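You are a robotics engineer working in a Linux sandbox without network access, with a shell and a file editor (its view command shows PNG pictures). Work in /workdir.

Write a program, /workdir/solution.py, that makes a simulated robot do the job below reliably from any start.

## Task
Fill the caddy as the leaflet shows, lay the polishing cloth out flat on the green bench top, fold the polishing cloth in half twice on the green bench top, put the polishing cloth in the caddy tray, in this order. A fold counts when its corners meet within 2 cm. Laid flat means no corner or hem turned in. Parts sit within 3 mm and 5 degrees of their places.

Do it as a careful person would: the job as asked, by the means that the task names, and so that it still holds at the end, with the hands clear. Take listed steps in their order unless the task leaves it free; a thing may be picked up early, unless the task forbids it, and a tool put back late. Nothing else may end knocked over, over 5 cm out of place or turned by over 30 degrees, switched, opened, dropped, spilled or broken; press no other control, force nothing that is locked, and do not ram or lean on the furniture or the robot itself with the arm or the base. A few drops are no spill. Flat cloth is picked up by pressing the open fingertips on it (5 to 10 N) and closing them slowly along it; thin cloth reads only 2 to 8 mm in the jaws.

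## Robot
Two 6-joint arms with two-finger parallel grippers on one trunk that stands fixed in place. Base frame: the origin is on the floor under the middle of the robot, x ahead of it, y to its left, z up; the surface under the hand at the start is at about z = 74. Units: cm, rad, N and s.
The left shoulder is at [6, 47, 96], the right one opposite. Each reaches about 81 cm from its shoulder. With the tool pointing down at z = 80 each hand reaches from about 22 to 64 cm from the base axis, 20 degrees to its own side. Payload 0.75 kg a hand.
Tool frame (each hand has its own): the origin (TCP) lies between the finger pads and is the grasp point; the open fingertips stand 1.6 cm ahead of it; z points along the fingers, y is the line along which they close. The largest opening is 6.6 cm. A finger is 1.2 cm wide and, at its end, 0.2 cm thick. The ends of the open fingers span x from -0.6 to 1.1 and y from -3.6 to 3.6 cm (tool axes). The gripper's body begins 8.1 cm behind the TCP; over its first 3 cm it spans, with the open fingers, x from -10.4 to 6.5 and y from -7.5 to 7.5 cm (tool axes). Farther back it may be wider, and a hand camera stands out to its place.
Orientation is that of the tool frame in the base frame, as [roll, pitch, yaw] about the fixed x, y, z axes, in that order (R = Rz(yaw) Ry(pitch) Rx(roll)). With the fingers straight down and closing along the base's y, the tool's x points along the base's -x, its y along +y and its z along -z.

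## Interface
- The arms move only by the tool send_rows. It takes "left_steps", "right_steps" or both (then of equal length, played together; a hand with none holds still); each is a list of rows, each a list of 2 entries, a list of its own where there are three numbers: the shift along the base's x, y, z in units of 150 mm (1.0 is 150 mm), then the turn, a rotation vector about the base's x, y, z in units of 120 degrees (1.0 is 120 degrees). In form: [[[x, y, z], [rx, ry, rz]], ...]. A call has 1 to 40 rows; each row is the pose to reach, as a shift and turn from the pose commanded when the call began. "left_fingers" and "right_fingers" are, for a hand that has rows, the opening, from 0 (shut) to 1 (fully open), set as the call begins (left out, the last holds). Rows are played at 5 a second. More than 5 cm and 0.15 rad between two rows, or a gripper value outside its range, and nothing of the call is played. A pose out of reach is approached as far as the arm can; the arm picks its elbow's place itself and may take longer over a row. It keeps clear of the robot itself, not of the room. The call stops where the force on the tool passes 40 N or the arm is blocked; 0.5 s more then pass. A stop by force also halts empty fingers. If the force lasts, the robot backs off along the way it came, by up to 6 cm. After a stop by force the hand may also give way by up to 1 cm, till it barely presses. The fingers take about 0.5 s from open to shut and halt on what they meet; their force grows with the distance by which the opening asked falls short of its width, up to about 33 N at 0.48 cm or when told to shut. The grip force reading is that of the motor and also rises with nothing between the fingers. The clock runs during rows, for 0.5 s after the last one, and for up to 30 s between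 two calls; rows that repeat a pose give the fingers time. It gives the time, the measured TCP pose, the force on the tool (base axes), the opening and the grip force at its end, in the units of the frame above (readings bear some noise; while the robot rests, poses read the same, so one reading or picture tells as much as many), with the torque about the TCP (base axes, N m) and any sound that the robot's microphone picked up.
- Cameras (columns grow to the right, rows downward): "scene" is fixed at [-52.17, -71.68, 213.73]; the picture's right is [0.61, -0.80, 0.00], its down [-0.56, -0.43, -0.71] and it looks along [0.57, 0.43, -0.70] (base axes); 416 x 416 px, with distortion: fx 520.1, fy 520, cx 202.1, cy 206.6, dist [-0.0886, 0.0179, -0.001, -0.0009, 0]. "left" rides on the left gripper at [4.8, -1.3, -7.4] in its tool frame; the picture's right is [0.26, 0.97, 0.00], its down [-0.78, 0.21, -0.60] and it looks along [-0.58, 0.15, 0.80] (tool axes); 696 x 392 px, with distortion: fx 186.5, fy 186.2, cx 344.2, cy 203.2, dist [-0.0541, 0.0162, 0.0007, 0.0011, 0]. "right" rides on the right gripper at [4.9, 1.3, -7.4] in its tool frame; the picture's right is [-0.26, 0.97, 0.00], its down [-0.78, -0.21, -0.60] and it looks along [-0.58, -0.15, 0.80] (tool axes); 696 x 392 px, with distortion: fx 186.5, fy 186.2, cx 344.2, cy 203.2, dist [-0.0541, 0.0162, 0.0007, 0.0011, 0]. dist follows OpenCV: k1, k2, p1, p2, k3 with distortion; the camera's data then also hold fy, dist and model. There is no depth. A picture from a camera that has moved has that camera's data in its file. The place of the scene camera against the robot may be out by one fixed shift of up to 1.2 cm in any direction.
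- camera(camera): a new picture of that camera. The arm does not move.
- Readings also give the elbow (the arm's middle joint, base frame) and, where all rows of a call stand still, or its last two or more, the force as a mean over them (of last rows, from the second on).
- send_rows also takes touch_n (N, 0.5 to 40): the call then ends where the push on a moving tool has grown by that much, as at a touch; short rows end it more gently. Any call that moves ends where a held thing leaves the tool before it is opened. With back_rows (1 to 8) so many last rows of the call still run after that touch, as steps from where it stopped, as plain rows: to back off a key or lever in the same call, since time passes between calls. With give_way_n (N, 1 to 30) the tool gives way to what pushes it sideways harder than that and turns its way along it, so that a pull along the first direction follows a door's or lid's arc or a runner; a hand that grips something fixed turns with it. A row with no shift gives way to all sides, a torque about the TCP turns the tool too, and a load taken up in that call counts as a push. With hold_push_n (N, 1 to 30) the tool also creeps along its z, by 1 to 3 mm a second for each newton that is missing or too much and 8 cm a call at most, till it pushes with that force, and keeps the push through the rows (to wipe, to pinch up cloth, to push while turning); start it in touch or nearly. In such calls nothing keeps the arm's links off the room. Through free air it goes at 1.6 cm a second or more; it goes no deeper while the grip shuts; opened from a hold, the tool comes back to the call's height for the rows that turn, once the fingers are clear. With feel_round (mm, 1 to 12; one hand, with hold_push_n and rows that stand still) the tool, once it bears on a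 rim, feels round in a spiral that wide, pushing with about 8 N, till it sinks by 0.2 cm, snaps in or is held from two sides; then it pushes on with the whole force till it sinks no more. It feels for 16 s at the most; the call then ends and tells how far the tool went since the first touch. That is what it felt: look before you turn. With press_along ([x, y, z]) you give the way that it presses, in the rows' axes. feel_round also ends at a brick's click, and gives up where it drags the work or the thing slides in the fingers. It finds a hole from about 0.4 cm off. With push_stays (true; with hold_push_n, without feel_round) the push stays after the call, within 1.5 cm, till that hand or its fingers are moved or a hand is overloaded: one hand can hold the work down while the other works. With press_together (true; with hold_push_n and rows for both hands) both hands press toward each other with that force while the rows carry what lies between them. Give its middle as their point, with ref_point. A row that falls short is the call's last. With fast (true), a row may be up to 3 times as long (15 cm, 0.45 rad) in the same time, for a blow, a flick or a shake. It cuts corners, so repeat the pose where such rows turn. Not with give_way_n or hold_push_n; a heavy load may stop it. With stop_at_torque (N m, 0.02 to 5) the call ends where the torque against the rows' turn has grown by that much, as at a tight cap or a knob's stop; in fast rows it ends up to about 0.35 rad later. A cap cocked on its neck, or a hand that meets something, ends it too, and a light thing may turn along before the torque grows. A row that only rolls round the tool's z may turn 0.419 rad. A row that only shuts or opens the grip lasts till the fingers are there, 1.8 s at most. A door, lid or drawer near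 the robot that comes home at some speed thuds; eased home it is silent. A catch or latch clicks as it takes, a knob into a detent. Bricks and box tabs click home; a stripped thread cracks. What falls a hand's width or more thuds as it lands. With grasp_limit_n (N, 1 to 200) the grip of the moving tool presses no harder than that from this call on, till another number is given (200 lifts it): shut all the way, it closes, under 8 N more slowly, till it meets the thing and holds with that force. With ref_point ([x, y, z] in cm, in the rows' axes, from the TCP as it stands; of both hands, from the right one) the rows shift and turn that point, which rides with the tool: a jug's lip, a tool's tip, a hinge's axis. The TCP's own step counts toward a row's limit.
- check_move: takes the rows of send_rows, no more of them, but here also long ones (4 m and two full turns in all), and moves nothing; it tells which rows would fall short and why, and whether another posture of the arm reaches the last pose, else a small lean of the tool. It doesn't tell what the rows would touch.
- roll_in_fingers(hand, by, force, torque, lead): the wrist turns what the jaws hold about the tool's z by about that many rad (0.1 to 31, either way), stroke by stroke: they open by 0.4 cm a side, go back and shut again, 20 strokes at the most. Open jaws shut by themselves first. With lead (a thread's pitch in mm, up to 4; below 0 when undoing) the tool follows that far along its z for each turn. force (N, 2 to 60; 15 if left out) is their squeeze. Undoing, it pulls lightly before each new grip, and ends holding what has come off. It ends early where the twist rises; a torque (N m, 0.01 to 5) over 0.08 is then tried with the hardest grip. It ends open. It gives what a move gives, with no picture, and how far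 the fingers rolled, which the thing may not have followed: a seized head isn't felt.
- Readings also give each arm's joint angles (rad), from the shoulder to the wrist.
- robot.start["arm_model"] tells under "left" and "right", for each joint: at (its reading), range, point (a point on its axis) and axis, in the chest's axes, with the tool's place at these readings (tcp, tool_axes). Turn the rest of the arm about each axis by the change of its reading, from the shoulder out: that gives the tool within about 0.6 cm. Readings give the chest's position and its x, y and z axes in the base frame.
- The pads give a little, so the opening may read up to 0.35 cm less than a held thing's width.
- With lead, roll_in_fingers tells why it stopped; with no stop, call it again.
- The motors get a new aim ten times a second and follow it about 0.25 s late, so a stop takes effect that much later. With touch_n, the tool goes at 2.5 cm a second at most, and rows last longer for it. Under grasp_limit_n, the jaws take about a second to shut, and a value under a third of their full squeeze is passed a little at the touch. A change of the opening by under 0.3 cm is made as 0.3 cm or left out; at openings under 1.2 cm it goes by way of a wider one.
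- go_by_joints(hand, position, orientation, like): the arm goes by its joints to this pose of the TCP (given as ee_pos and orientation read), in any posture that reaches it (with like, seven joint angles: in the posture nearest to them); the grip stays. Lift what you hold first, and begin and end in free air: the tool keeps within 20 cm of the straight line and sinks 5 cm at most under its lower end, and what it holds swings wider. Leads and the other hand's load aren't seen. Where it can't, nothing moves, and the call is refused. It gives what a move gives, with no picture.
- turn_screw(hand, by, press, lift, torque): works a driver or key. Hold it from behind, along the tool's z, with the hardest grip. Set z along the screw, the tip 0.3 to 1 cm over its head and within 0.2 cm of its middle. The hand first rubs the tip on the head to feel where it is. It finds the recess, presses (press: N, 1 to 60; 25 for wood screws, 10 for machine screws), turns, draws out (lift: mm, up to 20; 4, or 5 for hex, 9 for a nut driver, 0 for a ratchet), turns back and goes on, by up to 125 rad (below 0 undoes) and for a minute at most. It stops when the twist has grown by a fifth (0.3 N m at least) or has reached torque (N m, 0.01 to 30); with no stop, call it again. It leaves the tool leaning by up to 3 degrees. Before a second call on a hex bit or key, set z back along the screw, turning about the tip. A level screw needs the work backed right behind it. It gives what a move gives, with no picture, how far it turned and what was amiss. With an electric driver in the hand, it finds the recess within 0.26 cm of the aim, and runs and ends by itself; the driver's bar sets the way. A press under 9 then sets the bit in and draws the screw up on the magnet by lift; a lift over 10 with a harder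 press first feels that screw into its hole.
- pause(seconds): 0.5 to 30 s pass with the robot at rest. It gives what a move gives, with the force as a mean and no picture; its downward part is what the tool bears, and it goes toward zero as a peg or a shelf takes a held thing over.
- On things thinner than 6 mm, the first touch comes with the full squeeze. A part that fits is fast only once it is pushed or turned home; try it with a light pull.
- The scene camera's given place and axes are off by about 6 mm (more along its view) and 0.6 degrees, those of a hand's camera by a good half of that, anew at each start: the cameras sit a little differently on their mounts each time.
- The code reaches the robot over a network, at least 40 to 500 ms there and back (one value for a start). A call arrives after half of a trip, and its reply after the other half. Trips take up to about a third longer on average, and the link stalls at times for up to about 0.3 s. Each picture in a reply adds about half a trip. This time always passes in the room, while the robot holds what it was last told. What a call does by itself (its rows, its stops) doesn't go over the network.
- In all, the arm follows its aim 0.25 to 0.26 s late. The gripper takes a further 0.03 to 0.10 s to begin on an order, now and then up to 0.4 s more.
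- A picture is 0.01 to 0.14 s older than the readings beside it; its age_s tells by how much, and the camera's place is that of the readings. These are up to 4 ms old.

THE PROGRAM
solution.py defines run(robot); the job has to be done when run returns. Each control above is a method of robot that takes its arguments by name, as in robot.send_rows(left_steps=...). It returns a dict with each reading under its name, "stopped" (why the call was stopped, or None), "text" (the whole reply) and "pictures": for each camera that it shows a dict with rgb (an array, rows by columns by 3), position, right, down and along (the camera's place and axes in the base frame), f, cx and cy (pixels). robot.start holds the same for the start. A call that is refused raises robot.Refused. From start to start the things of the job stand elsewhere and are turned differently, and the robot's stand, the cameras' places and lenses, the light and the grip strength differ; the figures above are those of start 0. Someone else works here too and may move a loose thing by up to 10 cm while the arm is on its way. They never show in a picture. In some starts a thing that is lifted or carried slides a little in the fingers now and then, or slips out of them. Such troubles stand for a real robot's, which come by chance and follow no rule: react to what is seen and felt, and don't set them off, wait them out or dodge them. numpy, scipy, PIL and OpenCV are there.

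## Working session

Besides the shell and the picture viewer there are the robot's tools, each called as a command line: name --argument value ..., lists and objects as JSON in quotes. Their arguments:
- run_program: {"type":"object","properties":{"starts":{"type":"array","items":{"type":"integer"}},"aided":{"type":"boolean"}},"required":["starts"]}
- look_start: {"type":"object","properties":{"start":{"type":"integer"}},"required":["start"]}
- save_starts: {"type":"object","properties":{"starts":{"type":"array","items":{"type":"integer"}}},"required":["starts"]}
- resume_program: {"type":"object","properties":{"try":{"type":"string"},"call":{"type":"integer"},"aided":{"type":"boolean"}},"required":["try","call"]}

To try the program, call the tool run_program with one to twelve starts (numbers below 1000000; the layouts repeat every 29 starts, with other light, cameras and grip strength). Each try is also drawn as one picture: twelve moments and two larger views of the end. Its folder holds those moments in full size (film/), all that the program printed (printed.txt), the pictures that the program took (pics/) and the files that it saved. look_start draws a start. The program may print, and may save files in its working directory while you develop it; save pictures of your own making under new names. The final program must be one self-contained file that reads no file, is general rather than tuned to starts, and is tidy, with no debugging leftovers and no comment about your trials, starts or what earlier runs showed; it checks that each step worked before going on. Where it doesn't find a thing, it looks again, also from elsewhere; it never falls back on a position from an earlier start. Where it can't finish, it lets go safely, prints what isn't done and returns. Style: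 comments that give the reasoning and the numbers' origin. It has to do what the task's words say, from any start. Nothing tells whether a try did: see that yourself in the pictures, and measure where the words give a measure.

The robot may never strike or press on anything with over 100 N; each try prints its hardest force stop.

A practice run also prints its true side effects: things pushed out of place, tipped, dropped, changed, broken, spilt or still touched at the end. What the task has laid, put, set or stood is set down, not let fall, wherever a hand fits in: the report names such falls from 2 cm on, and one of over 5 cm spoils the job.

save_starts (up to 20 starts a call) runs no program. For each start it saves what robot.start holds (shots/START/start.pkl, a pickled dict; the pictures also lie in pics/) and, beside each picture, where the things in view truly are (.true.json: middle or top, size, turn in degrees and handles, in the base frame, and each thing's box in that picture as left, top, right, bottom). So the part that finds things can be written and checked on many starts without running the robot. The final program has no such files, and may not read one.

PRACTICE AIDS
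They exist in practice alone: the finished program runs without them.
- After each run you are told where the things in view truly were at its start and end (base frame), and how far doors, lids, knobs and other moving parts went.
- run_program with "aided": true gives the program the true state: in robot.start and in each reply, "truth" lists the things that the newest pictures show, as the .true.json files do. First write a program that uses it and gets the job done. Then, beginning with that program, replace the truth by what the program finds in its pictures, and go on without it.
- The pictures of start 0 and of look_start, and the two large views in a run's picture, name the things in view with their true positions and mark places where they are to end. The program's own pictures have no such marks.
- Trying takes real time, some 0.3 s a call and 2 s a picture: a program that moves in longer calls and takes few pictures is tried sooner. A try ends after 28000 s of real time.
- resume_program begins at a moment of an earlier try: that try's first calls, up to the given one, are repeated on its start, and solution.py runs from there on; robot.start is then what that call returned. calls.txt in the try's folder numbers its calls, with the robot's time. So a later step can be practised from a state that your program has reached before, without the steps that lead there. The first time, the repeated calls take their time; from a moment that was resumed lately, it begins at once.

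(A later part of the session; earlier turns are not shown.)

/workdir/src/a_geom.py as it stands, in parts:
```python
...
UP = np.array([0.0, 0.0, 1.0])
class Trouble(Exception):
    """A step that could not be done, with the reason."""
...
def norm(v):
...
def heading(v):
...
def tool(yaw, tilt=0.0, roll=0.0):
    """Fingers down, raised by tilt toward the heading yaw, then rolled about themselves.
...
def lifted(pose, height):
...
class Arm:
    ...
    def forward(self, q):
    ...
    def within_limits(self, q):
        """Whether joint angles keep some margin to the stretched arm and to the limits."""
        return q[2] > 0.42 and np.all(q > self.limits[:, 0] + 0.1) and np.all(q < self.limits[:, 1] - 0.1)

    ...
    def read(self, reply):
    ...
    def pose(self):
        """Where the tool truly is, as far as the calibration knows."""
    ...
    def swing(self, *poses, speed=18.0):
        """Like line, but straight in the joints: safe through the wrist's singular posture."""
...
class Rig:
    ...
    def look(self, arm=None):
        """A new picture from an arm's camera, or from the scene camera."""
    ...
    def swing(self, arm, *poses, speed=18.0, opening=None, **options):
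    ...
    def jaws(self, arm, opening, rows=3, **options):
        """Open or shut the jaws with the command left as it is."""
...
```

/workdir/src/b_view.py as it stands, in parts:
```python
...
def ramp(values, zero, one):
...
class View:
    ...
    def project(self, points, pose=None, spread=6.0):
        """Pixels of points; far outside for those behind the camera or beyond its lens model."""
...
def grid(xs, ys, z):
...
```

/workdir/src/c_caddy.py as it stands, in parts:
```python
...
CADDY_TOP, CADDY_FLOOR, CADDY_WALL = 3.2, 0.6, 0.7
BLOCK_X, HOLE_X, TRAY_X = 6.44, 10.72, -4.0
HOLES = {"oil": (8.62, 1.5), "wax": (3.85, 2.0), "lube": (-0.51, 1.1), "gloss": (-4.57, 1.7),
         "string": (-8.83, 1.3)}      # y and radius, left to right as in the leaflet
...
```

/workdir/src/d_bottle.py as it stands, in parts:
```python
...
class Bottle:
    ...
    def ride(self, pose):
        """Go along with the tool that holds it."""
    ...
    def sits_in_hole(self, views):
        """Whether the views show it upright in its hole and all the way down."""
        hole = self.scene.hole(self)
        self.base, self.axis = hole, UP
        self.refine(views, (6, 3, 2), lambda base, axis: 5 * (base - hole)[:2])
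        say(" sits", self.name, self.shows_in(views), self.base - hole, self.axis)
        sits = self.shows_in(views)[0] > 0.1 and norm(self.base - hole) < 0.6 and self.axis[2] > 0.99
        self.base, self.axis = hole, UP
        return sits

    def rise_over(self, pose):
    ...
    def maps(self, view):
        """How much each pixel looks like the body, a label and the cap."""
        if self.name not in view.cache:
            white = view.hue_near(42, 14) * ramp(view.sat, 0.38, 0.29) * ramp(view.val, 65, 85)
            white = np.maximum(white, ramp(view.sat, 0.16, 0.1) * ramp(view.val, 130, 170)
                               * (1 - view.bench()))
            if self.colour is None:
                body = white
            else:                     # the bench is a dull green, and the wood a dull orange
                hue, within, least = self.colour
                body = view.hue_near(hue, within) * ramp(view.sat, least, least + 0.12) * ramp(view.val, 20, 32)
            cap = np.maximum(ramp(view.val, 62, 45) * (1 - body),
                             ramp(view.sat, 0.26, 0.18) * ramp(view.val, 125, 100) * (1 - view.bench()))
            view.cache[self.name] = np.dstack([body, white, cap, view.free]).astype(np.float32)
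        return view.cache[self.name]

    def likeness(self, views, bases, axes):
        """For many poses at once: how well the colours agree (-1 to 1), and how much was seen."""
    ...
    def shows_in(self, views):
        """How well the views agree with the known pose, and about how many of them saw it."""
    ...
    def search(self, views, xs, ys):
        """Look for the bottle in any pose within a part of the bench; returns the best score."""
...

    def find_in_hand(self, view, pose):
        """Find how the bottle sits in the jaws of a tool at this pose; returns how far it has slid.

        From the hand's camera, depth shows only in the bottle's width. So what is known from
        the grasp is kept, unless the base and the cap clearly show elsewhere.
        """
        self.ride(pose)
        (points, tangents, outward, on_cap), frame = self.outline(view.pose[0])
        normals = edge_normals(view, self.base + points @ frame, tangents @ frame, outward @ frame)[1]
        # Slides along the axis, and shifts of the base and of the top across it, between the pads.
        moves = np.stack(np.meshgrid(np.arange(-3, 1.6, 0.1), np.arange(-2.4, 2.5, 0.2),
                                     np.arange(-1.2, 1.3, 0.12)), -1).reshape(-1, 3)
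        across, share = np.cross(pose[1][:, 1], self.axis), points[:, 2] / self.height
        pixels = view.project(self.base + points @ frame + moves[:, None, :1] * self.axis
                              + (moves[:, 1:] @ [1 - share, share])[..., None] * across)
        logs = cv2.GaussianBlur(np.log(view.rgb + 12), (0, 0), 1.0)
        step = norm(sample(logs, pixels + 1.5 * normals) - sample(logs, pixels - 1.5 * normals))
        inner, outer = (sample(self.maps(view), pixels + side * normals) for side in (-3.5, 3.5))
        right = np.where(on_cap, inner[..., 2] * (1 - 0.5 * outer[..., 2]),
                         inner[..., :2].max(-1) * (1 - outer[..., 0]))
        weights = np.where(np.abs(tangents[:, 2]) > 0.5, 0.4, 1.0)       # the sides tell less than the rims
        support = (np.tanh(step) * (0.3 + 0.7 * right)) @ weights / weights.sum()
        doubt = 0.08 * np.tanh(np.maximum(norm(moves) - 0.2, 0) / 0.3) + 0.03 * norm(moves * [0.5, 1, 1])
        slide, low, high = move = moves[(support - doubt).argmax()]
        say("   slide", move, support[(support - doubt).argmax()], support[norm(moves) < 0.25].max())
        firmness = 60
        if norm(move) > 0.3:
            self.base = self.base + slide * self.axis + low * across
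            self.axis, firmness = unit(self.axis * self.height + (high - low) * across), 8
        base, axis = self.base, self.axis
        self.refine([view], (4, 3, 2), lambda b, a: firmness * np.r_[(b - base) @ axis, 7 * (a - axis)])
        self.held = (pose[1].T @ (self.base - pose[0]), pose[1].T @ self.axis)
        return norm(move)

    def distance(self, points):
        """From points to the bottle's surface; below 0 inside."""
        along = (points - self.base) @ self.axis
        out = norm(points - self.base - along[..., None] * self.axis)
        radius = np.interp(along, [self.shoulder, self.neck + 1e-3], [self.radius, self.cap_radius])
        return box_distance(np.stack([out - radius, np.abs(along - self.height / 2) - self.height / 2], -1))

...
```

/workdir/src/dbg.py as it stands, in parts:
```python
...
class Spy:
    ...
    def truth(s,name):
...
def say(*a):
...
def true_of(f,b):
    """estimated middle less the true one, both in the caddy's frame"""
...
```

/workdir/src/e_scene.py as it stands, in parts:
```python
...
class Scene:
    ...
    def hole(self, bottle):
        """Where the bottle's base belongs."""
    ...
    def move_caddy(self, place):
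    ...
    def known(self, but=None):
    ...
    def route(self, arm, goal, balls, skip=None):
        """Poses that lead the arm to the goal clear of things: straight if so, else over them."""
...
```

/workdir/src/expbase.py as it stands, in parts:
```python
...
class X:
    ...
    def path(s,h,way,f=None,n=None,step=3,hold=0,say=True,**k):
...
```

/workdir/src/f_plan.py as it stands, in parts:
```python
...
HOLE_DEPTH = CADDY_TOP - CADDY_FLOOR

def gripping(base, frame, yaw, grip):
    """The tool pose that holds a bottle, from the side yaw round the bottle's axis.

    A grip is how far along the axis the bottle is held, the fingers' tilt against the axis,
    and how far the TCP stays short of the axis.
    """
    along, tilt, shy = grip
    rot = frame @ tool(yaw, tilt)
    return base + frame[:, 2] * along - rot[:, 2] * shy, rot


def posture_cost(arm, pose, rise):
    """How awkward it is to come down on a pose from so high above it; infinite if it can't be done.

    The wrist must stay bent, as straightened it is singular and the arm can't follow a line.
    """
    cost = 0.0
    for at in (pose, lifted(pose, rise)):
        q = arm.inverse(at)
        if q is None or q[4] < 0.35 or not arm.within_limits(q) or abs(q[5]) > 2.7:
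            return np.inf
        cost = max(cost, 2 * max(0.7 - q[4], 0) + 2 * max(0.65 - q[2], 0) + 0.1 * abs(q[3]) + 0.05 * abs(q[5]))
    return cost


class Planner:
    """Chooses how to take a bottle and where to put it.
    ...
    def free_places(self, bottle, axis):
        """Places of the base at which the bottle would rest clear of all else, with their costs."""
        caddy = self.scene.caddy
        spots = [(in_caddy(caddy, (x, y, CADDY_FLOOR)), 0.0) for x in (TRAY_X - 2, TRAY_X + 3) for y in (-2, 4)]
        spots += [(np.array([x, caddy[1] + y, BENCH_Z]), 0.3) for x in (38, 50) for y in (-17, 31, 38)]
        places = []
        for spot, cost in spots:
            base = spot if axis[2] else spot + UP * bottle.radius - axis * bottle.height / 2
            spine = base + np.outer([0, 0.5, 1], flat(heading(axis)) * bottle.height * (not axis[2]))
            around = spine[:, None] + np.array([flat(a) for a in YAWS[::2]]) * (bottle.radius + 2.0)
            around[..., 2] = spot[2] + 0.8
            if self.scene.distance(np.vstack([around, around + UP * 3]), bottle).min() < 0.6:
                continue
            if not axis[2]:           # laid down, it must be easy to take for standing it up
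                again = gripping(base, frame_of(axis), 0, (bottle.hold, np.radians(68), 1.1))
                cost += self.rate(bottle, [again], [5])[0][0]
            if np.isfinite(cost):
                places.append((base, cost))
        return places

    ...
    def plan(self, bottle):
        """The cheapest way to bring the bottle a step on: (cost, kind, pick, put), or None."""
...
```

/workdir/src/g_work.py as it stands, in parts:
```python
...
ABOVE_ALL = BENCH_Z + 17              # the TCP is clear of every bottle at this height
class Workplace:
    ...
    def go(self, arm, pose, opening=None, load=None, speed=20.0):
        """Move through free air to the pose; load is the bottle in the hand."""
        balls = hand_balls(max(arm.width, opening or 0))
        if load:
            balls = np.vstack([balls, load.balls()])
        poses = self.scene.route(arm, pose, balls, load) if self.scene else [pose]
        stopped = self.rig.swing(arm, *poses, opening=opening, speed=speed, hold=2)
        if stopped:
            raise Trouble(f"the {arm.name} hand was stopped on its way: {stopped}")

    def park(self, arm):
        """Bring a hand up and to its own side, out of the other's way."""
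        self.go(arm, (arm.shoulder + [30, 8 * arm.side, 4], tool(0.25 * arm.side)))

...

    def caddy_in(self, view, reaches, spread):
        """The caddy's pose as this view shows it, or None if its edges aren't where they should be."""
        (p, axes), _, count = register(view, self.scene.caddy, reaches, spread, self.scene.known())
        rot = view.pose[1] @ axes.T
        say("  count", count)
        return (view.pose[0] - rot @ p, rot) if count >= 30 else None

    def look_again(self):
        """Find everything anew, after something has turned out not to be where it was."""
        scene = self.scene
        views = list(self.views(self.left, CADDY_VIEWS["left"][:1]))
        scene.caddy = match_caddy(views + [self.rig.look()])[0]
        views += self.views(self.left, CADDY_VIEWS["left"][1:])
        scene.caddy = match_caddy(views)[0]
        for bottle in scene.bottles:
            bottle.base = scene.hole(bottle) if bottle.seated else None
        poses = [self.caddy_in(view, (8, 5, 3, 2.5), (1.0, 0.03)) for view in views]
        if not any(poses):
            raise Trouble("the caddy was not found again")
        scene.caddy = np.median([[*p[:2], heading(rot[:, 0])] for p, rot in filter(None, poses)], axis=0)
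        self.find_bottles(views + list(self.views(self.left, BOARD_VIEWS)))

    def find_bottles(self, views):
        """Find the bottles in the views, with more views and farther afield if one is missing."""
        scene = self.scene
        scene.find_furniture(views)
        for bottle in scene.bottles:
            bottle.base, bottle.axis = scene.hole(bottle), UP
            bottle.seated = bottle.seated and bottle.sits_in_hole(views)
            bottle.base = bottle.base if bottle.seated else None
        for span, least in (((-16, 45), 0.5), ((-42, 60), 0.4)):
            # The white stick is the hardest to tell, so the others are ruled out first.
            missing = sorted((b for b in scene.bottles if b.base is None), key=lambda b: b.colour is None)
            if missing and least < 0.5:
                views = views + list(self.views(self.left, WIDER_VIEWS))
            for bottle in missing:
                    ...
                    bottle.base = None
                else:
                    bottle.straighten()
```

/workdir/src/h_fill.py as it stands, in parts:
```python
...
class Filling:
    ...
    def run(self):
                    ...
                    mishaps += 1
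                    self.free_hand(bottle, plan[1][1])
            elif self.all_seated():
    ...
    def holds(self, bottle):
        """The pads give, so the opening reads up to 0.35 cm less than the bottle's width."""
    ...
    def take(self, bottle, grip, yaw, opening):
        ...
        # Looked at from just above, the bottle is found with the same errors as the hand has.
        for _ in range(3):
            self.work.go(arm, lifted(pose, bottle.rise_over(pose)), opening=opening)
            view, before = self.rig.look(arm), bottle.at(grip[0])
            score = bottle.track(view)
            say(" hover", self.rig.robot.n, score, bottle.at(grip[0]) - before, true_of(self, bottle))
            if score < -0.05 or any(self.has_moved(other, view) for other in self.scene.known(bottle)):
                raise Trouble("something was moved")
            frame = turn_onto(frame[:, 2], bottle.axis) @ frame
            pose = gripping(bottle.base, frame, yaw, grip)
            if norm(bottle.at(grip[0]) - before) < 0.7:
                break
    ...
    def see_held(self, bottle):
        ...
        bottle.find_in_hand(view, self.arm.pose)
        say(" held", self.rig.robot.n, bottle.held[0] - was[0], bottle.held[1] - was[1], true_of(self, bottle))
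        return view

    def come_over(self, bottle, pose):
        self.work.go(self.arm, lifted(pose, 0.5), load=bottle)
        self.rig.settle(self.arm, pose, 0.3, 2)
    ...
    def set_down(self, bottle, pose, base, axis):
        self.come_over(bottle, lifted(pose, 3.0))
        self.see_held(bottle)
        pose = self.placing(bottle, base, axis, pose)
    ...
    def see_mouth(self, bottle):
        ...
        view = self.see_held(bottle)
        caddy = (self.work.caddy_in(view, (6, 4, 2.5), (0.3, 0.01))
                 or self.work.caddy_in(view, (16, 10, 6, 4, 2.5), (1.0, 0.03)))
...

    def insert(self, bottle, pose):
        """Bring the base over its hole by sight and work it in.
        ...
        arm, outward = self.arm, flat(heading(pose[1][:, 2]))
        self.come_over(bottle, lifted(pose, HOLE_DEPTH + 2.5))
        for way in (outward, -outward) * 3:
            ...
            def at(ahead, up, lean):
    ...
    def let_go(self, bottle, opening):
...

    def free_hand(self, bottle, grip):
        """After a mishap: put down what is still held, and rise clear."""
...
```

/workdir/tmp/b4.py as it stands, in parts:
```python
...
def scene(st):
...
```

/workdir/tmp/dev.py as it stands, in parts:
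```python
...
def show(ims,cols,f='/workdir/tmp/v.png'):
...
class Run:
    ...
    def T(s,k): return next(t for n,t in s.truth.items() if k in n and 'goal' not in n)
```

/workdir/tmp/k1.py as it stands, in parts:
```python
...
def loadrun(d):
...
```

```bash
cd /workdir && python3 - <<'E'
s=open('src/d_bottle.py').read()
s=s.replace('''                hue, within, least = self.colour
''','''                hue, within, least = self.colour
                least = least * (1 - 0.33 * ramp(view.val, 220, 250))      # overexposed, it pales
''')
s=s.replace('''        sits = self.shows_in(views)[0] > 0.1 and norm(self.base - hole) < 0.6 and self.axis[2] > 0.99
        self.base, self.axis = hole, UP
        return sits
''','''        sits = norm((self.base - hole)[:2]) < 0.6 and self.base[2] < hole[2] + 0.7 and self.axis[2] > 0.985
        self.base, self.axis = hole, UP
        down, raised = self.likeness(views, hole + np.outer([0, 2.6], UP), np.array([UP, UP]))[0]
        say("   down/raised", down, raised)
        return sits and down > max(raised, -0.15)
''')
a=s.index('    def find_in_hand'); b=s.index('    def distance(self, points)')
s=s[:a]+'''    def find_in_hand(self, view, pose):
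        """Find how the bottle sits in the jaws of a tool at this pose: it may have slid or swung."""
        was = self.held
        support, near = self.fit_in_hand(view, pose)
        if support < 0.25:            # where it is, 0.25 to 0.7 of the outline shows
            turn, along, shy = (a.reshape(-1, 1) for a in np.meshgrid(
                np.arange(-1.9, 2, 0.1), np.arange(0.5, self.height, 0.5), np.arange(-0.6, 1.7, 0.55)))
            axes = Rotation.from_rotvec(turn * [0, 1, 0]).apply(was[1])
            bases = shy * [0, 0, 1] - axes * along
            i = self.likeness([view], pose[0] + bases @ pose[1].T, axes @ pose[1].T)[0].argmax()
            self.held = (bases[i], axes[i])
            better, far = self.fit_in_hand(view, pose)
            near = far if better > support + 0.1 else near
        self.held = near
        self.ride(pose)

    def fit_in_hand(self, view, pose):
        """The outline's support in the picture and the bottle's pose in the jaws, near the known one.

        From the hand's camera, depth shows only in the bottle's width. So what is known from
        the grasp is kept, unless the base and the cap clearly show elsewhere.
        """
'''+s[s.index('        self.ride(pose)\n        (points, tangents'):b].replace('''        self.held = (pose[1].T @ (self.base - pose[0]), pose[1].T @ self.axis)
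        return norm(move)
''','''        return support.max(), (pose[1].T @ (self.base - pose[0]), pose[1].T @ self.axis)
''')+s[b:]
open('src/d_bottle.py','w').write(s)

s=open('src/a_geom.py').read()
s=s.replace('''        """Whether joint angles keep some margin to the stretched arm and to the limits."""
        return q[2] > 0.42 and''','''        """Whether joint angles keep 1 cm from the stretched arm, and a margin to the limits."""
        return q[2] > 0.55 and''')
open('src/a_geom.py','w').write(s)

s=open('src/f_plan.py').read()
s=s.replace('max(0.65 - q[2], 0)','max(0.75 - q[2], 0)')
s=s.replace('''def gripping(base, frame, yaw, grip):
    """The tool pose that holds a bottle, from the side yaw round the bottle's axis.

    A grip is how far along the axis the bottle is held, the fingers' tilt against the axis,
    and how far the TCP stays short of the axis.
    """
    along, tilt, shy = grip
    rot = frame @ tool(yaw, tilt)
    return base + frame[:, 2] * along - rot[:, 2] * shy, rot
''','''def gripping(base, frame, yaw, grip):
    """The tool pose that holds a bottle, from the side yaw round the bottle's axis.

    A grip is how far along the axis the bottle is held, the fingers' tilt against the axis,
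    and how far the TCP stays short of the axis.
    """
    along, tilt, shy = grip
    rot = frame @ tool(yaw, tilt)
    return base + frame[:, 2] * along - rot[:, 2] * shy, rot


def grip_of(held):
    """The grip for a bottle's base and axis in tool axes."""
    base, axis = held
    tilt = np.arctan2(-axis[0], -axis[2])
    along = -base[0] / axis[0] if abs(axis[0]) > 0.25 else -base @ axis
    return along, tilt, base[2] + along * axis[2]
''')
s=s.replace('''            if self.scene.distance(np.vstack([around, around + UP * 3]), bottle).min() < 0.6:
''','''            if self.scene.distance(np.vstack([around, around + UP * 3]), bottle).min() < 0.6 or any(
                    other.distance(spine + UP).min() < bottle.radius + 2.5 for other in self.scene.known(bottle)):
''')
open('src/f_plan.py','w').write(s)

s=open('src/g_work.py').read()
a=s.index('        poses = self.scene.route(arm, pose, balls, load)'); b=s.index('    def park(self')
s=s[:a]+'''        for _ in range(3):
            poses = self.scene.route(arm, pose, balls, load) if self.scene else [pose]
            stopped = self.rig.swing(arm, *poses, opening=opening, speed=speed, hold=2)
            # A row that falls short ends its call, but the way can be taken up from there.
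            if stopped != "out of reach":
                break
        if stopped and norm(arm.pose[0] - pose[0]) > 1.5:
            raise Trouble(f"the {arm.name} hand was stopped on its way: {stopped}")

'''+s[b:]
s=s.replace('''    def caddy_in(self, view, reaches, spread):
        """The caddy's pose as this view shows it, or None if its edges aren't where they should be."""
''','''    def caddy_in(self, view, reaches, spread):
        """The caddy's origin and rotation as this view shows them, and how many edge points fit."""
''').replace('''        return (view.pose[0] - rot @ p, rot) if count >= 30 else None''','''        return view.pose[0] - rot @ p, rot, count''')
s=s.replace('''        if not any(poses):
            raise Trouble("the caddy was not found again")
        scene.caddy = np.median([[*p[:2], heading(rot[:, 0])] for p, rot in filter(None, poses)], axis=0)
''','''        places = [[*p[:2], heading(rot[:, 0])] for p, rot, count in poses if count >= 35]
        if not places:
            raise Trouble("the caddy was not found again")
        scene.caddy = np.median(places, axis=0)
''')
open('src/g_work.py','w').write(s)

s=open('src/h_fill.py').read()
a=s.index('        caddy = (self.work.caddy_in'); b=s.index('    def insert(self')
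s=s[:a]+'''        for reaches, spread, enough in (((6, 4, 2.5), (0.3, 0.01), 30), ((16, 10, 6, 4, 2.5), (1.0, 0.03), 45)):
            origin, rot, count = self.work.caddy_in(view, reaches, spread)
            if count >= enough:       # the caddy is light and may have slid
                mouth = origin + rot @ [HOLE_X, HOLES[bottle.name][0], CADDY_TOP]
                say("  mouth", mouth - self.scene.hole(bottle) - UP * HOLE_DEPTH, "base-mouth", bottle.base - mouth)
                self.scene.move_caddy(self.scene.caddy + np.r_[(mouth - self.scene.hole(bottle))[:2], 0])
                return mouth
        if count < 10:
            raise Trouble("the caddy was moved")
        return self.scene.hole(bottle) + UP * HOLE_DEPTH      # the other bottles hide most of its edges

'''+s[b:]
s=s.replace('''        say(" held", self.rig.robot.n, bottle.held[0] - was[0], bottle.held[1] - was[1], true_of(self, bottle))
        return view
''','''        say(" held", self.rig.robot.n, bottle.held[0] - was[0], bottle.held[1] - was[1], true_of(self, bottle))
        if bottle.held[1] @ was[1] < 0.95:
            raise Trouble("the bottle has swung round in the jaws")
        return view
''')
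s=s.replace('HOLE_DEPTH + 2.5))','HOLE_DEPTH + 3.0))').replace('lifted(pose, 3.0))\n        self.see_held','lifted(pose, 3.5))\n        self.see_held')
s=s.replace('self.free_hand(bottle, plan[1][1])','self.free_hand(bottle)')
a=s.index('    def free_hand')
s=s[:a]+'''    def free_hand(self, bottle):
        """After a mishap: put down what is still held, and rise clear."""
        arm = self.arm
        for _ in range(3):
            try:
                if self.holds(bottle) and bottle.held:
                    self.rig.swing(arm, self.scene.raised(arm, arm.pose, 3.5), speed=6, hold=1)
                    bottle.find_in_hand(self.rig.look(arm), arm.pose)
                    put = min((self.planner.put(bottle, grip_of(bottle.held), kind) for kind in ("stand", "lay")),
                              key=lambda put: put[0])
                    if np.isfinite(put[0]):
                        self.set_down(bottle, put[1], *put[3:])
                        self.let_go(bottle, put[2])
            except Trouble as trouble:
                say("  free_hand", trouble)
                continue
        bottle.held = None
        self.rig.jaws(arm, max(arm.width + 0.8, 2 * bottle.radius + 0.9))
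        self.rig.swing(arm, self.scene.raised(arm, arm.pose, max(ABOVE_ALL - arm.pose[0][2], 1)), speed=9)
'''
open('src/h_fill.py','w').write(s)
E
cat > tmp/k2.py <<'E'
import sys; sys.path.insert(0,'tmp')
from k1 import *
r,S=loadrun('011_start90'); v=next(v for v in r.views if v.n==174); a=r.arms[0]; pose=a.forward(v.q+a.offsets); b=S.bottles[0]
p,R=gripping(np.zeros(3),np.eye(3),0,(6,1.22,.86)); b.held=(R.T@-p,R.T@UP); print(grip_of(b.held))
b.find_in_hand(v,pose); t=next(t for n,t in v.truth.items() if 'cleaner' in n and 'goal' not in n)
print(grip_of(b.held),b.at(4.5),t['centre'],np.degrees(np.arccos(b.axis[2])),t['tilt'])
P=Planner(a,S); print([P.put(b,grip_of(b.held),k)[0] for k in ('stand','lay')])
E
python3 tmp/k2.py; python3 tmp/k1.py | tail -2 | cut -c1-150; (python3 tmp/p1.py > tmp/o1.txt &  FLIP=-1 python3 tmp/p1.py > tmp/o2.txt; wait); grep -c . tmp/o1.txt tmp/o2.txt; grep STUCK tmp/o?.txt; awk '{n=gsub(/\|/,"|"); if(n>4) print}' tmp/o?.txt
```

```text
(np.float64(6.0), np.float64(1.22), np.float64(0.8600000000000003))
   slide [ 0.2  0.  -0. ] 0.06170299597638282 0.06307932370518511
   slide [-0.5 -0.2 -0.6] 0.26249637233891654 0.12893964820256346
(np.float64(7.40518296152488), np.float64(-0.32593134103382293), np.float64(1.6079445549235674)) [38.41 26.82 83.27] [38.6, 25.8, 83.0] 88.37614715820602 80
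[np.float64(0.00290829027257817), np.float64(inf)]
0.4636768315653189 [36.53 49.26 75.47] [-0.03  1.   -0.02] [np.float64(0.2216768315653189), np.float64(3.354462583011126)]
121 [36.53 49.28 75.44] [np.float64(0.22745645975878828), np.float64(3.3589593430756137)] [[np.float64(0.0), np.float64(0.0)], [np.float64(0.0), np.fl
tmp/o1.txt:29
tmp/o2.txt:29
18 cy19 |gl s 0.3+0.2 t50 s8 h0.4 @43,4 |st l 2.0+0.5 t100 s2 h0.9 @50,34 |st s 0.6+0.2 t60 s6 h0.9 @38,-2 st gl |lu s 0.6+0.2 t70 s7 h1.1 @38,4 |lu h 0.1+0.9 t18 y-60 wa oi 12
21 cy19 |gl s 0.3+0.2 t50 s8 h0.4 @43,4 lu |st l 2.5+0.5 t-115 s1 h0.9 @50,34 |st s 0.6+0.2 t60 s6 h0.9 @38,-2 st gl |wa l 0.1+0.2 t-115 s5 h0.1 @36,-4 |wa s 0.3+0.2 t60 s5 h0.1 @38,4 wa |oi s 0.5+0.2 t60 s5 h0.0 @38,4 oi 16
 9 cy29 st |gl s 0.4+0.2 t70 s8 h0.4 @38,4 gl |lu h 0.1+0.9 t18 y-60 wa |oi l 0.7+0.4 t100 s5 h0.7 @47,35 |oi s 0.4+0.2 t70 s6 h0.7 @38,4 |oi h 0.2+0.7 t25 y-60 5
18 cy19 |st l 2.0+0.1 t100 s2 h0.9 @43,2 |st s 0.5+0.2 t70 s6 h0.9 @38,4 st |gl s 1.2+0.5 t85 s8 h1.0 @50,31 gl |lu s 0.9+0.2 t70 s7 h1.1 @38,4 |lu h 0.1+0.9 t18 y-60 wa oi 8
21 cy19 |gl s 0.4+0.2 t60 s8 h0.4 @38,4 lu |st l 2.5+0.5 t-115 s1 h0.9 @50,34 |st s 0.6+0.2 t60 s6 h0.9 @38,-2 st |gl h 0.2+0.7 t25 y-60 |wa s 0.2+0.2 t60 s5 h0.1 @38,4 wa |oi s 0.5+0.2 t60 s5 h0.0 @38,4 oi 13
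26 cy19 |st l 0.6+0.1 t100 s6 h0.9 @40,1 |st s 0.5+0.2 t70 s6 h0.9 @38,4 st gl wa oi |lu l 2.0+0.2 t100 s1 h1.1 @43,2 |lu s 0.6+0.2 t70 s7 h1.1 @38,4 |lu h 0.1+0.9 t18 y-60 9
```

```bash
cd /workdir && cat > tmp/k3.py <<'E'
import sys; sys.path.insert(0,'tmp')
from k1 import *
for d in sys.argv[1:]:
    r,S=loadrun(d); V=[v for v in r.views if v.name=='left'][:10]; o=d
    for b in sorted(S.bottles,key=lambda b:b.colour is None):
        o+=f" {b.name} {b.search(V,np.arange(20,80,.9),S.caddy[1]+np.arange(-16,45,.9)):.2f}"
    print(o)
    if d.endswith('95'):
        b=S.bottles[4]; print([np.round(b.shows_in([v]),2).tolist() for v in V])
        ims=[]
        for v in V[7:10]:
            u=v.project(b.at(4.75)).astype(int); c=lambda im: cv2.resize(im[max(u[1]-70,0):u[1]+70,u[0]-70:u[0]+70],None,fx=2,fy=2)
            ims+=[c(v.rgb),c(b.maps(v)[...,:3]*255)]
        show(ims,6)
E
python3 tmp/k3.py 011_start95 011_start114 011_start90 011_start108
```

```text
011_start95 string 0.82 gloss 0.82 wax 0.69 oil 0.54 lube 0.79
[[0.0, 0.0], [0.0, 0.0], [0.09, 0.35], [0.0, 0.0], [-0.18, 0.29], [0.0, 0.0], [0.0, 0.0], [0.49, 0.92], [0.25, 0.63], [0.19, 0.79]]
011_start114 string 0.92 gloss 0.84 wax 0.55 oil 0.94 lube 0.41
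011_start90 string 0.93 gloss 1.01 wax 0.63 oil 0.99 lube 0.88
011_start108 string 0.40 gloss 0.77 wax 0.83 oil 0.80 lube 0.91
```

View /workdir/tmp/v.png

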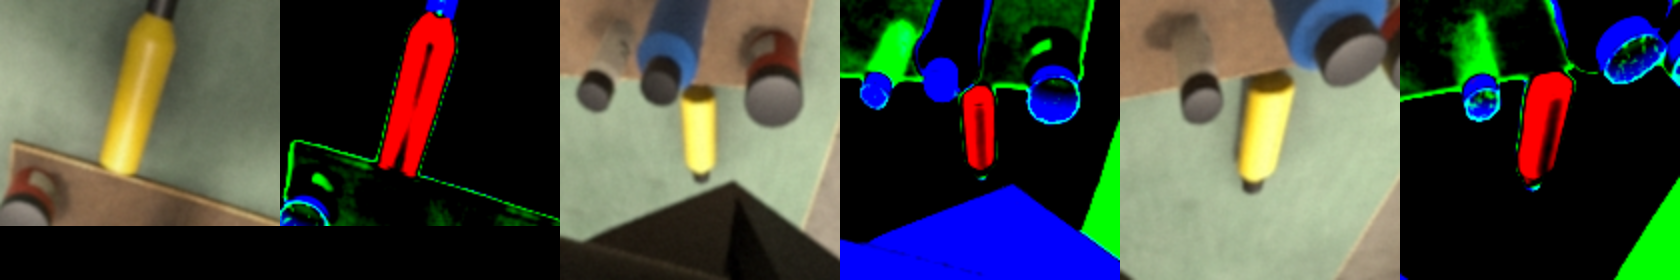

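```bash
cd /workdir && python3 - <<'E'
s=open('src/d_bottle.py').read()
s=s.replace('''ramp(view.sat, least, least + 0.12) * ramp(view.val, 20, 32)
''','''ramp(view.sat, least, least + 0.12) * ramp(view.val, 20, 32)
                body = cv2.morphologyEx(body.astype(np.float32), cv2.MORPH_CLOSE, np.ones((5, 5)))    # highlights
''')
open('src/d_bottle.py','w').write(s)
s=open('src/g_work.py').read()
s=s.replace("(((-16, 45), 0.5), ((-42, 60), 0.4))","(((-16, 45), 0.5), ((-42, 60), 0.3))")
open('src/g_work.py','w').write(s)
E
python3 tmp/k3.py 011_start95 011_start114 011_start108 | grep start; cat tmp/e4.py tmp/e5.py; cat src/expbase.py | head -40
```

```text
011_start95 string 0.90 gloss 0.81 wax 0.69 oil 0.62 lube 0.79
011_start114 string 0.92 gloss 0.85 wax 0.55 oil 0.95 lube 0.41
011_start108 string 0.60 gloss 0.76 wax 0.83 oil 0.83 lube 0.91
D=np.radians
def main(robot):
    g=Rig(robot); L,R=g.left,g.right
    def cl(c='scene'):
        robot.camera(camera=c); t=robot.truth('polishing'); say('   ',len(robot.log),c,t['own_corners'],t['lies_open'],t['top_z']); return t
    def mv(a,pose,how='move',**k):
        s=getattr(g,how)(a,pose,**k); say(len(robot.log),robot.t,a.name,how,pose[0],'err',a.pose[0]-pose[0],np.degrees(vector_of(a.pose[1]@pose[1].T)),'w',a.width,a.grip,s)
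    def st(a,pose):
        for i in range(3):
            g.play({a:a.follow([pose])},hold=1); say('     settle',a.pose[0]-pose[0],np.degrees(vector_of(a.pose[1]@pose[1].T)))
    t=cl(); m=np.array(t['centre']); cy=robot.truth('care caddy')['centre'][1]
    mv(R,(at_height(m,88),tool(0.3)),opening=6.6); st(R,(at_height(m,88),tool(0.3)))
    mv(R,(at_height(m,76.3),tool(0.3)),free=False,speed=8); g.jaws(R,0,5); say('w',R.width,R.grip)
    H=np.array([44,cy-27.,0])
    mv(R,(at_height(m,100),tool(0.3,D(20))))
    mv(R,(at_height(H,122),tool(R.bearing(H),D(60))),'swing',hold=8)
    def take(a,k,depth,into):
        for it in range(2):
            C=np.array(cl()['own_corners']); p=C[k]+into*depth; Rt=tool(a.bearing(p),D(75))
            mv(a,(p-Rt[:,2]*(14 if it==0 else 6),Rt),'swing' if it==0 else 'move',opening=6.6); cl(a.name)
        mv(a,(p+Rt[:,2]*0.3,Rt),speed=8); st(a,(p+Rt[:,2]*0.3,Rt)); cl(a.name); g.jaws(a,0,5); say('w',a.width,a.grip); cl(a.name)
    C=np.array(cl()['own_corners']); k=C[:,2].argmin()
    mv(R,(R.goal[0]+UP*(90-C[k,2]),R.goal[1]),'swing',hold=5)
    take(L,k,2.0,UP)
    p=R.goal[0]; q=L.goal[0]
    g.play({L:L.swing((at_height(H,108)+[0,8,0],tool(L.bearing(H),D(65)))),R:R.swing((at_height(H,112)+[0,-10,0],tool(R.bearing(H),D(60))))})
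    g.jaws(R,6.6); mv(R,(R.goal[0]-flat(R.bearing(H))*14,R.goal[1]),'swing')
    mv(L,(at_height(H,124),tool(L.bearing(H),D(60))),'swing',hold=10)
    C=np.array(cl()['own_corners']); cl('right')
    j=min([(k+1)%4,(k+3)%4],key=lambda j:(C[j]-C[k])@flat(R.bearing(H)))
    take(R,j,1.5,unit(C.mean(0)-C[j]))
    mid=np.array([52,cy-35,108.]); u=flat(D(105))
    def both(mid,half,tilt,speed=12):
        g.play({a:a.swing((mid+u*half*a.side,tool(a.bearing(mid+u*half*a.side),D(tilt))),speed=speed) for a in g.arms},hold=2); say('both',L.pose[0],R.pose[0],L.width,R.width,L.force,R.force)
    mid=np.array([48,cy-34,110.])
    both(mid,12.5,65); cl(); cl('right')
    both(np.array([53,cy-32,102.]),12.5,70); cl()
    both(np.array([42,cy-35,88.]),12.5,50)
    both(np.array([32,cy-37,77.]),12.5,25); cl()
    g.jaws(L,4); g.jaws(R,4)
    g.play({a:a.line((a.goal[0]+[-2,2*a.side,1],a.goal[1]),(a.goal[0]+[-2,6*a.side,15],a.goal[1])) for a in g.arms})
    mv(L,(np.array([35,30,100.]),tool(0)),'swing'); mv(R,(np.array([42,cy-34,105.]),tool(0,D(-25))),'swing',opening=0); cl('right'); cl()
D=np.radians
def main(robot):
    g=Rig(robot); L,R=g.left,g.right; cy=24
    def T(tag=''):
        t=robot.truth('polishing'); C=np.array(t['own_corners']); say('   ',len(robot.log),robot.t,tag,t['own_corners'],'sides',norm(C-np.roll(C,1,0)),t['lies_open'],t['top_z']); return C
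    def cam(c): robot.camera(camera=c)
    u=flat(D(97))
    def poses(mid,half,tl,tr,rr=0): 
        mid=np.array(mid,float); a=mid+u*half; b=mid-u*half
        return {L:(a,tool(L.bearing(a),D(tl))),R:(b,tool(R.bearing(b),D(tr),D(rr)))}
    def both(*ps,speed=12,**k):
        s=g.play({a:a.swing(*[p[a] for p in ps],speed=speed) for a in g.arms},**k); say('both',L.pose[0],R.pose[0],L.width,R.width,L.force,R.force,s)
    both(poses([50,cy-33,106],12.5,70,45,-30))
    for half in (13,13.5,14,14.5,15):
        both(poses([50,cy-33,106],half,70,45,-30),free=False); T(half)
        if (R.force-L.force)@u>14: break
    half-=.5
    both(poses([61,cy-32,104],half,75,50,-30),hold=3); T()
    both(poses([56,cy-32.5,97],half,60,35,-40),poses([42,cy-34,84],half,30,5,-50),poses([34,cy-35,77.5],half,10,0,-50),poses([30.5,cy-35.5,76.5],half,5,0,-50),speed=10); T('laid')
    cam('left');cam('right')
    g.play({a:[a.angles]*3 for a in g.arms},opening={L:3,R:3}); T('open')
    g.play({a:a.line((a.goal[0]+[-1,1.5*a.side,1],a.goal[1]),(a.goal[0]+[-1,3*a.side,12],a.goal[1])) for a in g.arms}); T('up')
    g.swing(L,(np.array([35,30,100.]),tool(0)))
    def look():
        m=T('look').mean(0); p=np.array([m[0]-6,m[1]-8,102.]); g.swing(R,(p,tool(R.bearing(p),D(-15))),opening=0); cam('right')
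    look()
    def pinch(p,d,w,push,name):
        yaw=heading(d)+np.pi/2; yaw=R.bearing(p)+wrap(yaw-R.bearing(p),np.pi); Rt=tool(yaw)
        g.swing(R,(at_height(p,84),Rt),opening=w); g.move(R,(at_height(p,77),Rt)); g.settle(R,(at_height(p,76.8),Rt),.2,2)
        z=[[[0,0,0],[0,0,0]]]
        g.update(robot.send_rows(right_steps=z*6,hold_push_n=push)); say(name,'pressed',R.pose[0],R.force); cam('right')
        g.update(robot.send_rows(right_steps=z*6,hold_push_n=push,right_fingers=0)); say(name,'closed',robot.t,R.pose[0],R.force,R.width,R.grip)
        R.lead=np.zeros(6); R.resync(); R.goal=R.pose; cam('right')
        g.move(R,(at_height(p,81),Rt),speed=8); say(name,'lifted',R.width,R.grip); T(name); cam('right')
        g.move(R,(at_height(p,76.4),Rt),speed=8); g.jaws(R,w); g.move(R,(at_height(p,85),Rt)); T('released'); cam('right')
    for k,(name,w) in enumerate([('edge',4.5),('diag',5),('on',5),('side',4.5)]):
        C=T(); i=0; c=C[i]; e1=unit((C[1]-c)*[1,1,0]); e2=unit((C[3]-c)*[1,1,0]); dg=unit(e1+e2)
        if name=='edge': pinch(c+e1*2.2+e2*(w/2-.8),e2,w,6,name)
        if name=='diag': pinch(c+dg*(w/2-.3),dg,w,6,name)
        if name=='on': pinch(c+e1*2.2+e2*(w/2+.7),e2,w,6,name)
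        if name=='side': pinch(c+e1*(w/2+.7)+e2*1.5,e1,w,6,name)
    look()
import time, pickle
class X:
    def __init__(s,robot):
        s.robot=robot; s.r=robot.start; s.log=[]; s.n=0
        s.cmd={h:(np.array(s.r[h+'_ee_pos']),R_of(s.r,h)) for h in SIDE}
    def rec(s,kind,r,**k):
        s.n+=1
        d={a:b for a,b in r.items() if a!='pictures'}; d.update(kind=kind,n=s.n,cmd=dict(s.cmd),**k); s.log.append(d)
    def save(s): pickle.dump(s.log,open('log.pkl','wb'))
    def rows(s,h,way,n=None,step=3,rstep=0.12):
        p0,R0=s.cmd[h]; out=[]; pa,Ra=p0,R0
        for p,R in way:
            p=np.array(p,float); rv=Rot.from_matrix(R@Ra.T).as_rotvec()
            m=n or int(max(1,np.ceil(np.linalg.norm(p-pa)/step),np.ceil(np.linalg.norm(rv)/rstep)))
            for i in range(1,m+1):
                Ri=Rot.from_rotvec(rv*i/m).as_matrix()@Ra
                out.append([list((pa+(p-pa)*i/m-p0)/15),list(Rot.from_matrix(Ri@R0.T).as_rotvec()/np.radians(120))])
            pa,Ra=p,R
        return out
    def go(s,h,p,R=None,f=None,n=None,step=3,hold=0,say=True,**k):
        R=s.cmd[h][1] if R is None else R
        return s.path(h,[(p,R)],f,n,step,hold,say,**k)
    def path(s,h,way,f=None,n=None,step=3,hold=0,say=True,**k):
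        rows=s.rows(h,way,n,step); rows+=rows[-1:]*hold; p,R=way[-1]
        if f is not None: k[h+'_fingers']=f
        t=time.time()
        r=s.r=s.robot.send_rows(**{h+'_steps':rows},**k)
        s.cmd[h]=(np.array(p,float),R)
        s.rec('go',r,h=h,k=k)
        if say: print(s.n,'go',h,np.round(p,1),'real',round(time.time()-t,1),'t',r['time_s'],'->',r[h+'_ee_pos'],'F',r[h+'_force'],'w',r[h+'_gripper_width'],r[h+'_grip_force'],r['stopped'])
        return r
    def sync(s,h): s.cmd[h]=(np.array(s.r[h+'_ee_pos']),R_of(s.r,h))
    def cam(s,c):
        r=s.robot.camera(camera=c); s.rec('cam',r,c=c,pic={a:b for a,b in r['pictures'][c].items() if a!='rgb'}); return r
    def truth(s,r,name):
        for t in r['truth'] if isinstance(r['truth'],list) else r['truth']['things']:
            if name in t['name']: return t
```

```bash
cd /workdir && python3 - <<'E'
import glob,os
fs=[]
for s in (58,61,62,65,66,67):
    R=sorted(glob.glob(f'runs/008_start{s}/pics/*_right.png')); fs+=[R[-2]+'@180,0,520,200',R[-1]+'@180,0,520,200']
os.system('python3 tmp/grid.py tmp/v.png 4 1.2 '+' '.join(fs))
E
ls runs; ls runs/006_start4/pics | grep png | tr '\n' ' '
```

```text
003_start0
004_start0
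004_start1
004_start10
004_start4
005_start2
005_start4
005_start6
006_start3
006_start4
006_start6
006_start7
007_start4
008_start58
008_start61
008_start62
008_start65
008_start66
008_start67
008_start68
008_start72
008_start74
008_start76
008_start79
008_start81
009_start58
009_start59
009_start62
009_start64
010_start58
010_start59
010_start62
010_start64
011_start103
011_start105
011_start108
011_start110
011_start114
011_start90
011_start91
011_start95
000_left.png 000_right.png 000_scene.png 001_scene.png 013_scene.png 015_scene.png 017_left.png 018_scene.png 020_left.png 026_left.png 028_left.png 035_scene.png 036_right.png 037_scene.png 039_right.png 040_scene.png 042_right.png 048_right.png 050_right.png 053_scene.png 054_right.png 056_scene.png 060_scene.png 
```

View /workdir/tmp/v.png

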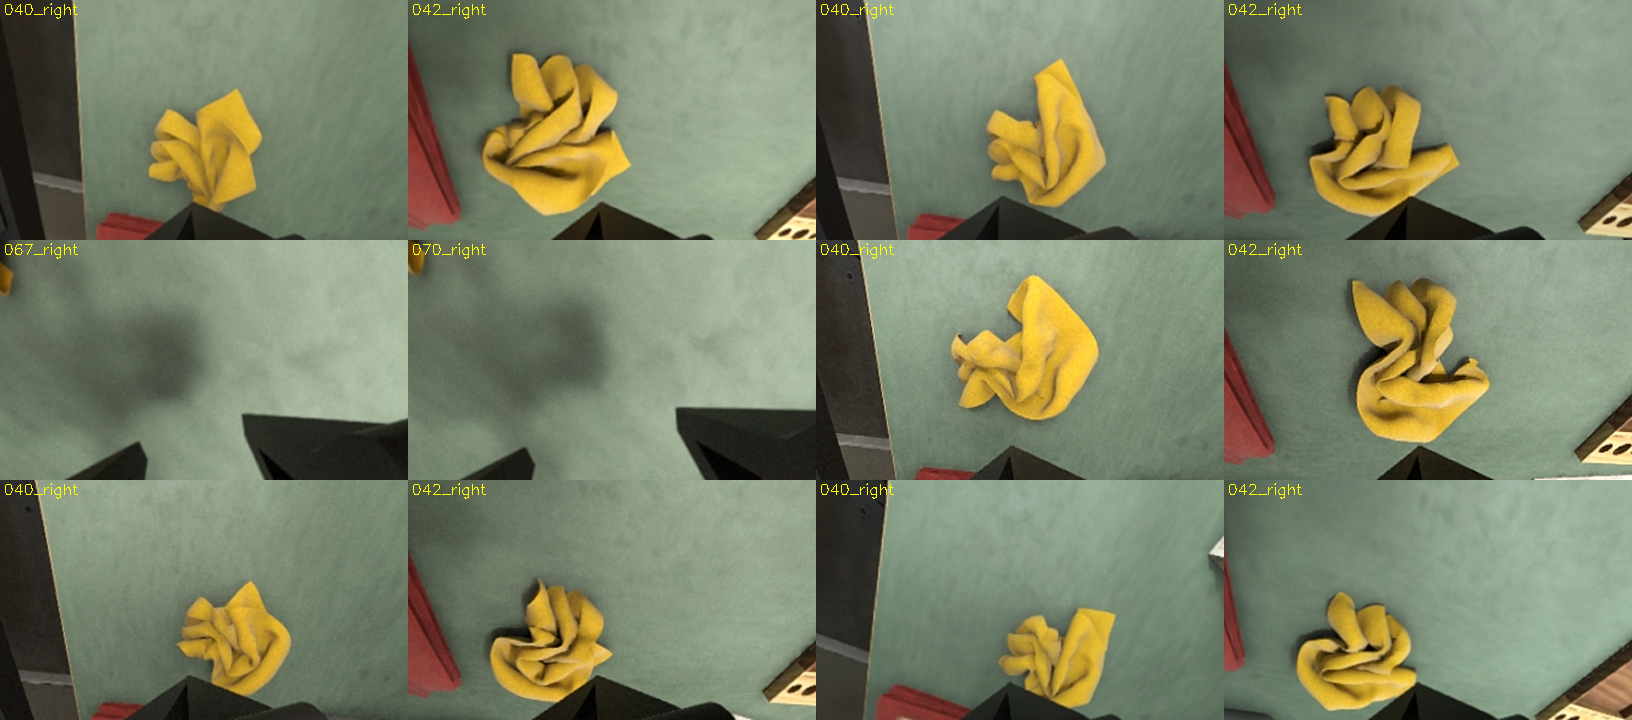

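```bash
cd /workdir && P=runs/006_start4/pics; python3 tmp/grid.py tmp/v.png 3 0.8 $P/015_scene.png@100,100,416,416 $P/017_left.png $P/020_left.png $P/035_scene.png@100,100,416,416 $P/036_right.png $P/039_right.png $P/042_right.png $P/050_right.png $P/054_right.png; cat runs/006_start4/log.txt | cut -c1-190 | grep -v settle | head -40
```

```text
    1 scene [[35.7, -21.2, 74.1], [33.5, -29.8, 75.4], [43.4, -25.6, 79.2], [47.2, -18.1, 74.1]] 0.21 80.3
2 3.5 right move [42.6, -28.1, 88.0] err [-0.45, -0.43, -0.15] [0.53, 1.3, -0.09] w 6.6 0.0 None
6 9.2 right move [42.6, -28.1, 76.3] err [-0.18, -0.0, 0.34] [0.37, -0.3, 0.38] w 6.6 0.1 None
w 0.57 17.5
8 15.0 right move [42.6, -28.1, 100.0] err [0.24, -0.11, 0.3] [0.11, -0.08, 0.12] w 0.45 29.1 None
9 19.5 right swing [44.0, -3.0, 122.0] err [0.28, 0.52, -0.94] [-0.16, 0.62, 0.23] w 0.42 29.0 None
    10 scene [[41.3, 3.7, 109.1], [44.2, -2.4, 108.1], [44.0, -3.8, 124.8], [47.3, 5.6, 114.7]] 0.11 124.8
11 22.8 right swing [44.0, -3.0, 103.9] err [-0.38, -0.07, -0.47] [-0.37, 0.13, -0.13] w 0.42 29.3 None
    12 scene [[40.5, 3.2, 91.5], [43.4, -2.9, 90.5], [43.2, -4.2, 107.2], [46.5, 5.1, 97.1]] 0.11 107.2
13 27.2 left swing [35.29, 7.92, 96.12] err [-0.09, 0.17, -0.77] [0.67, 0.73, -0.41] w 6.6 0.1 None
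    14 left [[40.5, 3.1, 91.4], [43.4, -2.9, 90.4], [43.2, -4.3, 107.1], [46.5, 5.1, 97.0]] 0.11 107.1
    15 scene [[40.5, 3.1, 91.4], [43.4, -2.9, 90.4], [43.2, -4.3, 107.1], [46.5, 5.1, 97.0]] 0.11 107.1
16 29.4 left move [39.92, 1.74, 93.95] err [0.09, -0.17, -0.27] [0.14, 0.14, 0.09] w 6.6 0.0 None
    17 left [[40.5, 3.1, 91.3], [43.4, -2.9, 90.3], [43.2, -4.3, 107.0], [46.5, 5.1, 96.9]] 0.11 107.0
18 31.6 left move [43.57, -3.13, 92.32] err [-0.01, 0.15, -0.03] [-0.3, -0.08, -0.08] w 6.6 0.0 None
    22 left [[42.7, 2.0, 90.6], [43.5, -3.0, 90.3], [43.2, -4.3, 107.0], [46.5, 5.1, 96.8]] 0.11 107.0
w 0.06 23.4
    24 left [[40.9, 0.8, 91.0], [43.0, -2.9, 90.4], [43.2, -4.3, 106.9], [46.4, 5.0, 96.7]] 0.11 106.9
27 43.6 right swing [34.85, -23.6, 112.0] err [0.34, -0.89, 0.7] [0.47, -0.92, -1.07] w 6.6 0.0 None
28 47.9 left swing [44.0, -3.0, 124.0] err [1.06, 0.28, -0.34] [0.53, 0.17, 1.09] w 0.06 23.5 None
    29 scene [[38.6, -4.0, 97.0], [44.8, -1.8, 124.2], [50.8, 3.0, 96.9], [42.8, -10.8, 82.8]] 0.14 125.2
    30 right [[38.6, -3.4, 97.0], [44.8, -1.8, 124.2], [51.7, 2.5, 96.9], [42.9, -10.6, 82.8]] 0.14 125.2
    31 scene [[38.4, -2.5, 97.0], [44.8, -1.8, 124.2], [52.9, 1.7, 97.0], [42.7, -10.6, 82.8]] 0.14 125.2
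32 50.7 right swing [31.55, -13.16, 101.36] err [-0.02, 0.07, -0.73] [-0.8, 0.75, 0.16] w 6.6 0.0 None
    33 right [[38.4, -4.0, 97.0], [44.8, -1.9, 124.2], [51.8, 2.2, 96.9], [42.8, -11.0, 82.9]] 0.13 125.2
    34 scene [[38.5, -3.9, 97.0], [44.8, -1.9, 124.2], [51.5, 2.3, 96.8], [42.5, -10.9, 82.9]] 0.14 125.2
35 52.7 right move [36.23, -8.33, 99.29] err [0.1, -0.07, -0.02] [-0.19, -0.24, -0.32] w 6.6 0.1 None
    36 right [[38.5, -2.5, 97.0], [44.8, -1.9, 124.2], [52.0, 2.0, 96.8], [41.5, -10.5, 82.9]] 0.14 125.2
37 54.8 right move [39.98, -3.53, 97.66] err [0.04, -0.02, -0.11] [-0.06, 0.11, 0.1] w 6.6 0.1 None
    41 right [[40.0, -5.9, 96.8], [44.8, -1.9, 124.2], [50.7, 2.5, 96.7], [42.9, -9.4, 82.6]] 0.13 125.2
w 0.18 28.8
    43 right [[38.6, -4.7, 96.8], [44.8, -1.9, 124.2], [51.0, 2.7, 96.8], [41.7, -9.0, 82.7]] 0.13 125.2
both [44.49, 2.53, 110.09] [51.44, -21.87, 110.28] 0.06 0.15 [6.1, -8.1, 1.3] [2.2, 1.0, -4.4]
    45 scene [[50.0, -22.6, 109.8], [43.9, 3.2, 110.5], [47.0, 4.6, 82.4], [58.7, -22.9, 83.2]] 0.2 112.6
    46 right [[50.0, -22.6, 109.8], [43.9, 3.2, 110.5], [47.2, 4.5, 82.4], [57.0, -24.0, 83.2]] 0.19 112.6
both [49.78, 4.28, 101.76] [56.11, -20.26, 101.39] 0.06 0.15 [-0.7, -1.2, 1.3] [-0.5, -1.1, 1.7]
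    48 scene [[54.6, -20.9, 100.7], [48.9, 4.7, 102.0], [52.5, 7.0, 74.3], [61.7, -22.2, 74.4]] 0.22 103.6
both [38.36, 1.25, 88.38] [45.09, -23.08, 88.84] 0.06 0.15 [0.3, 0.4, 1.8] [6.1, 2.4, -4.5]
both [28.87, -0.63, 77.21] [35.08, -25.33, 77.09] 0.06 0.15 [-2.9, 5.3, 2.2] [0.6, 1.5, 1.2]
    51 scene [[33.7, -26.3, 77.8], [28.8, -0.4, 78.5], [52.1, 7.2, 74.1], [62.2, -22.0, 74.3]] 0.8 79.2
```

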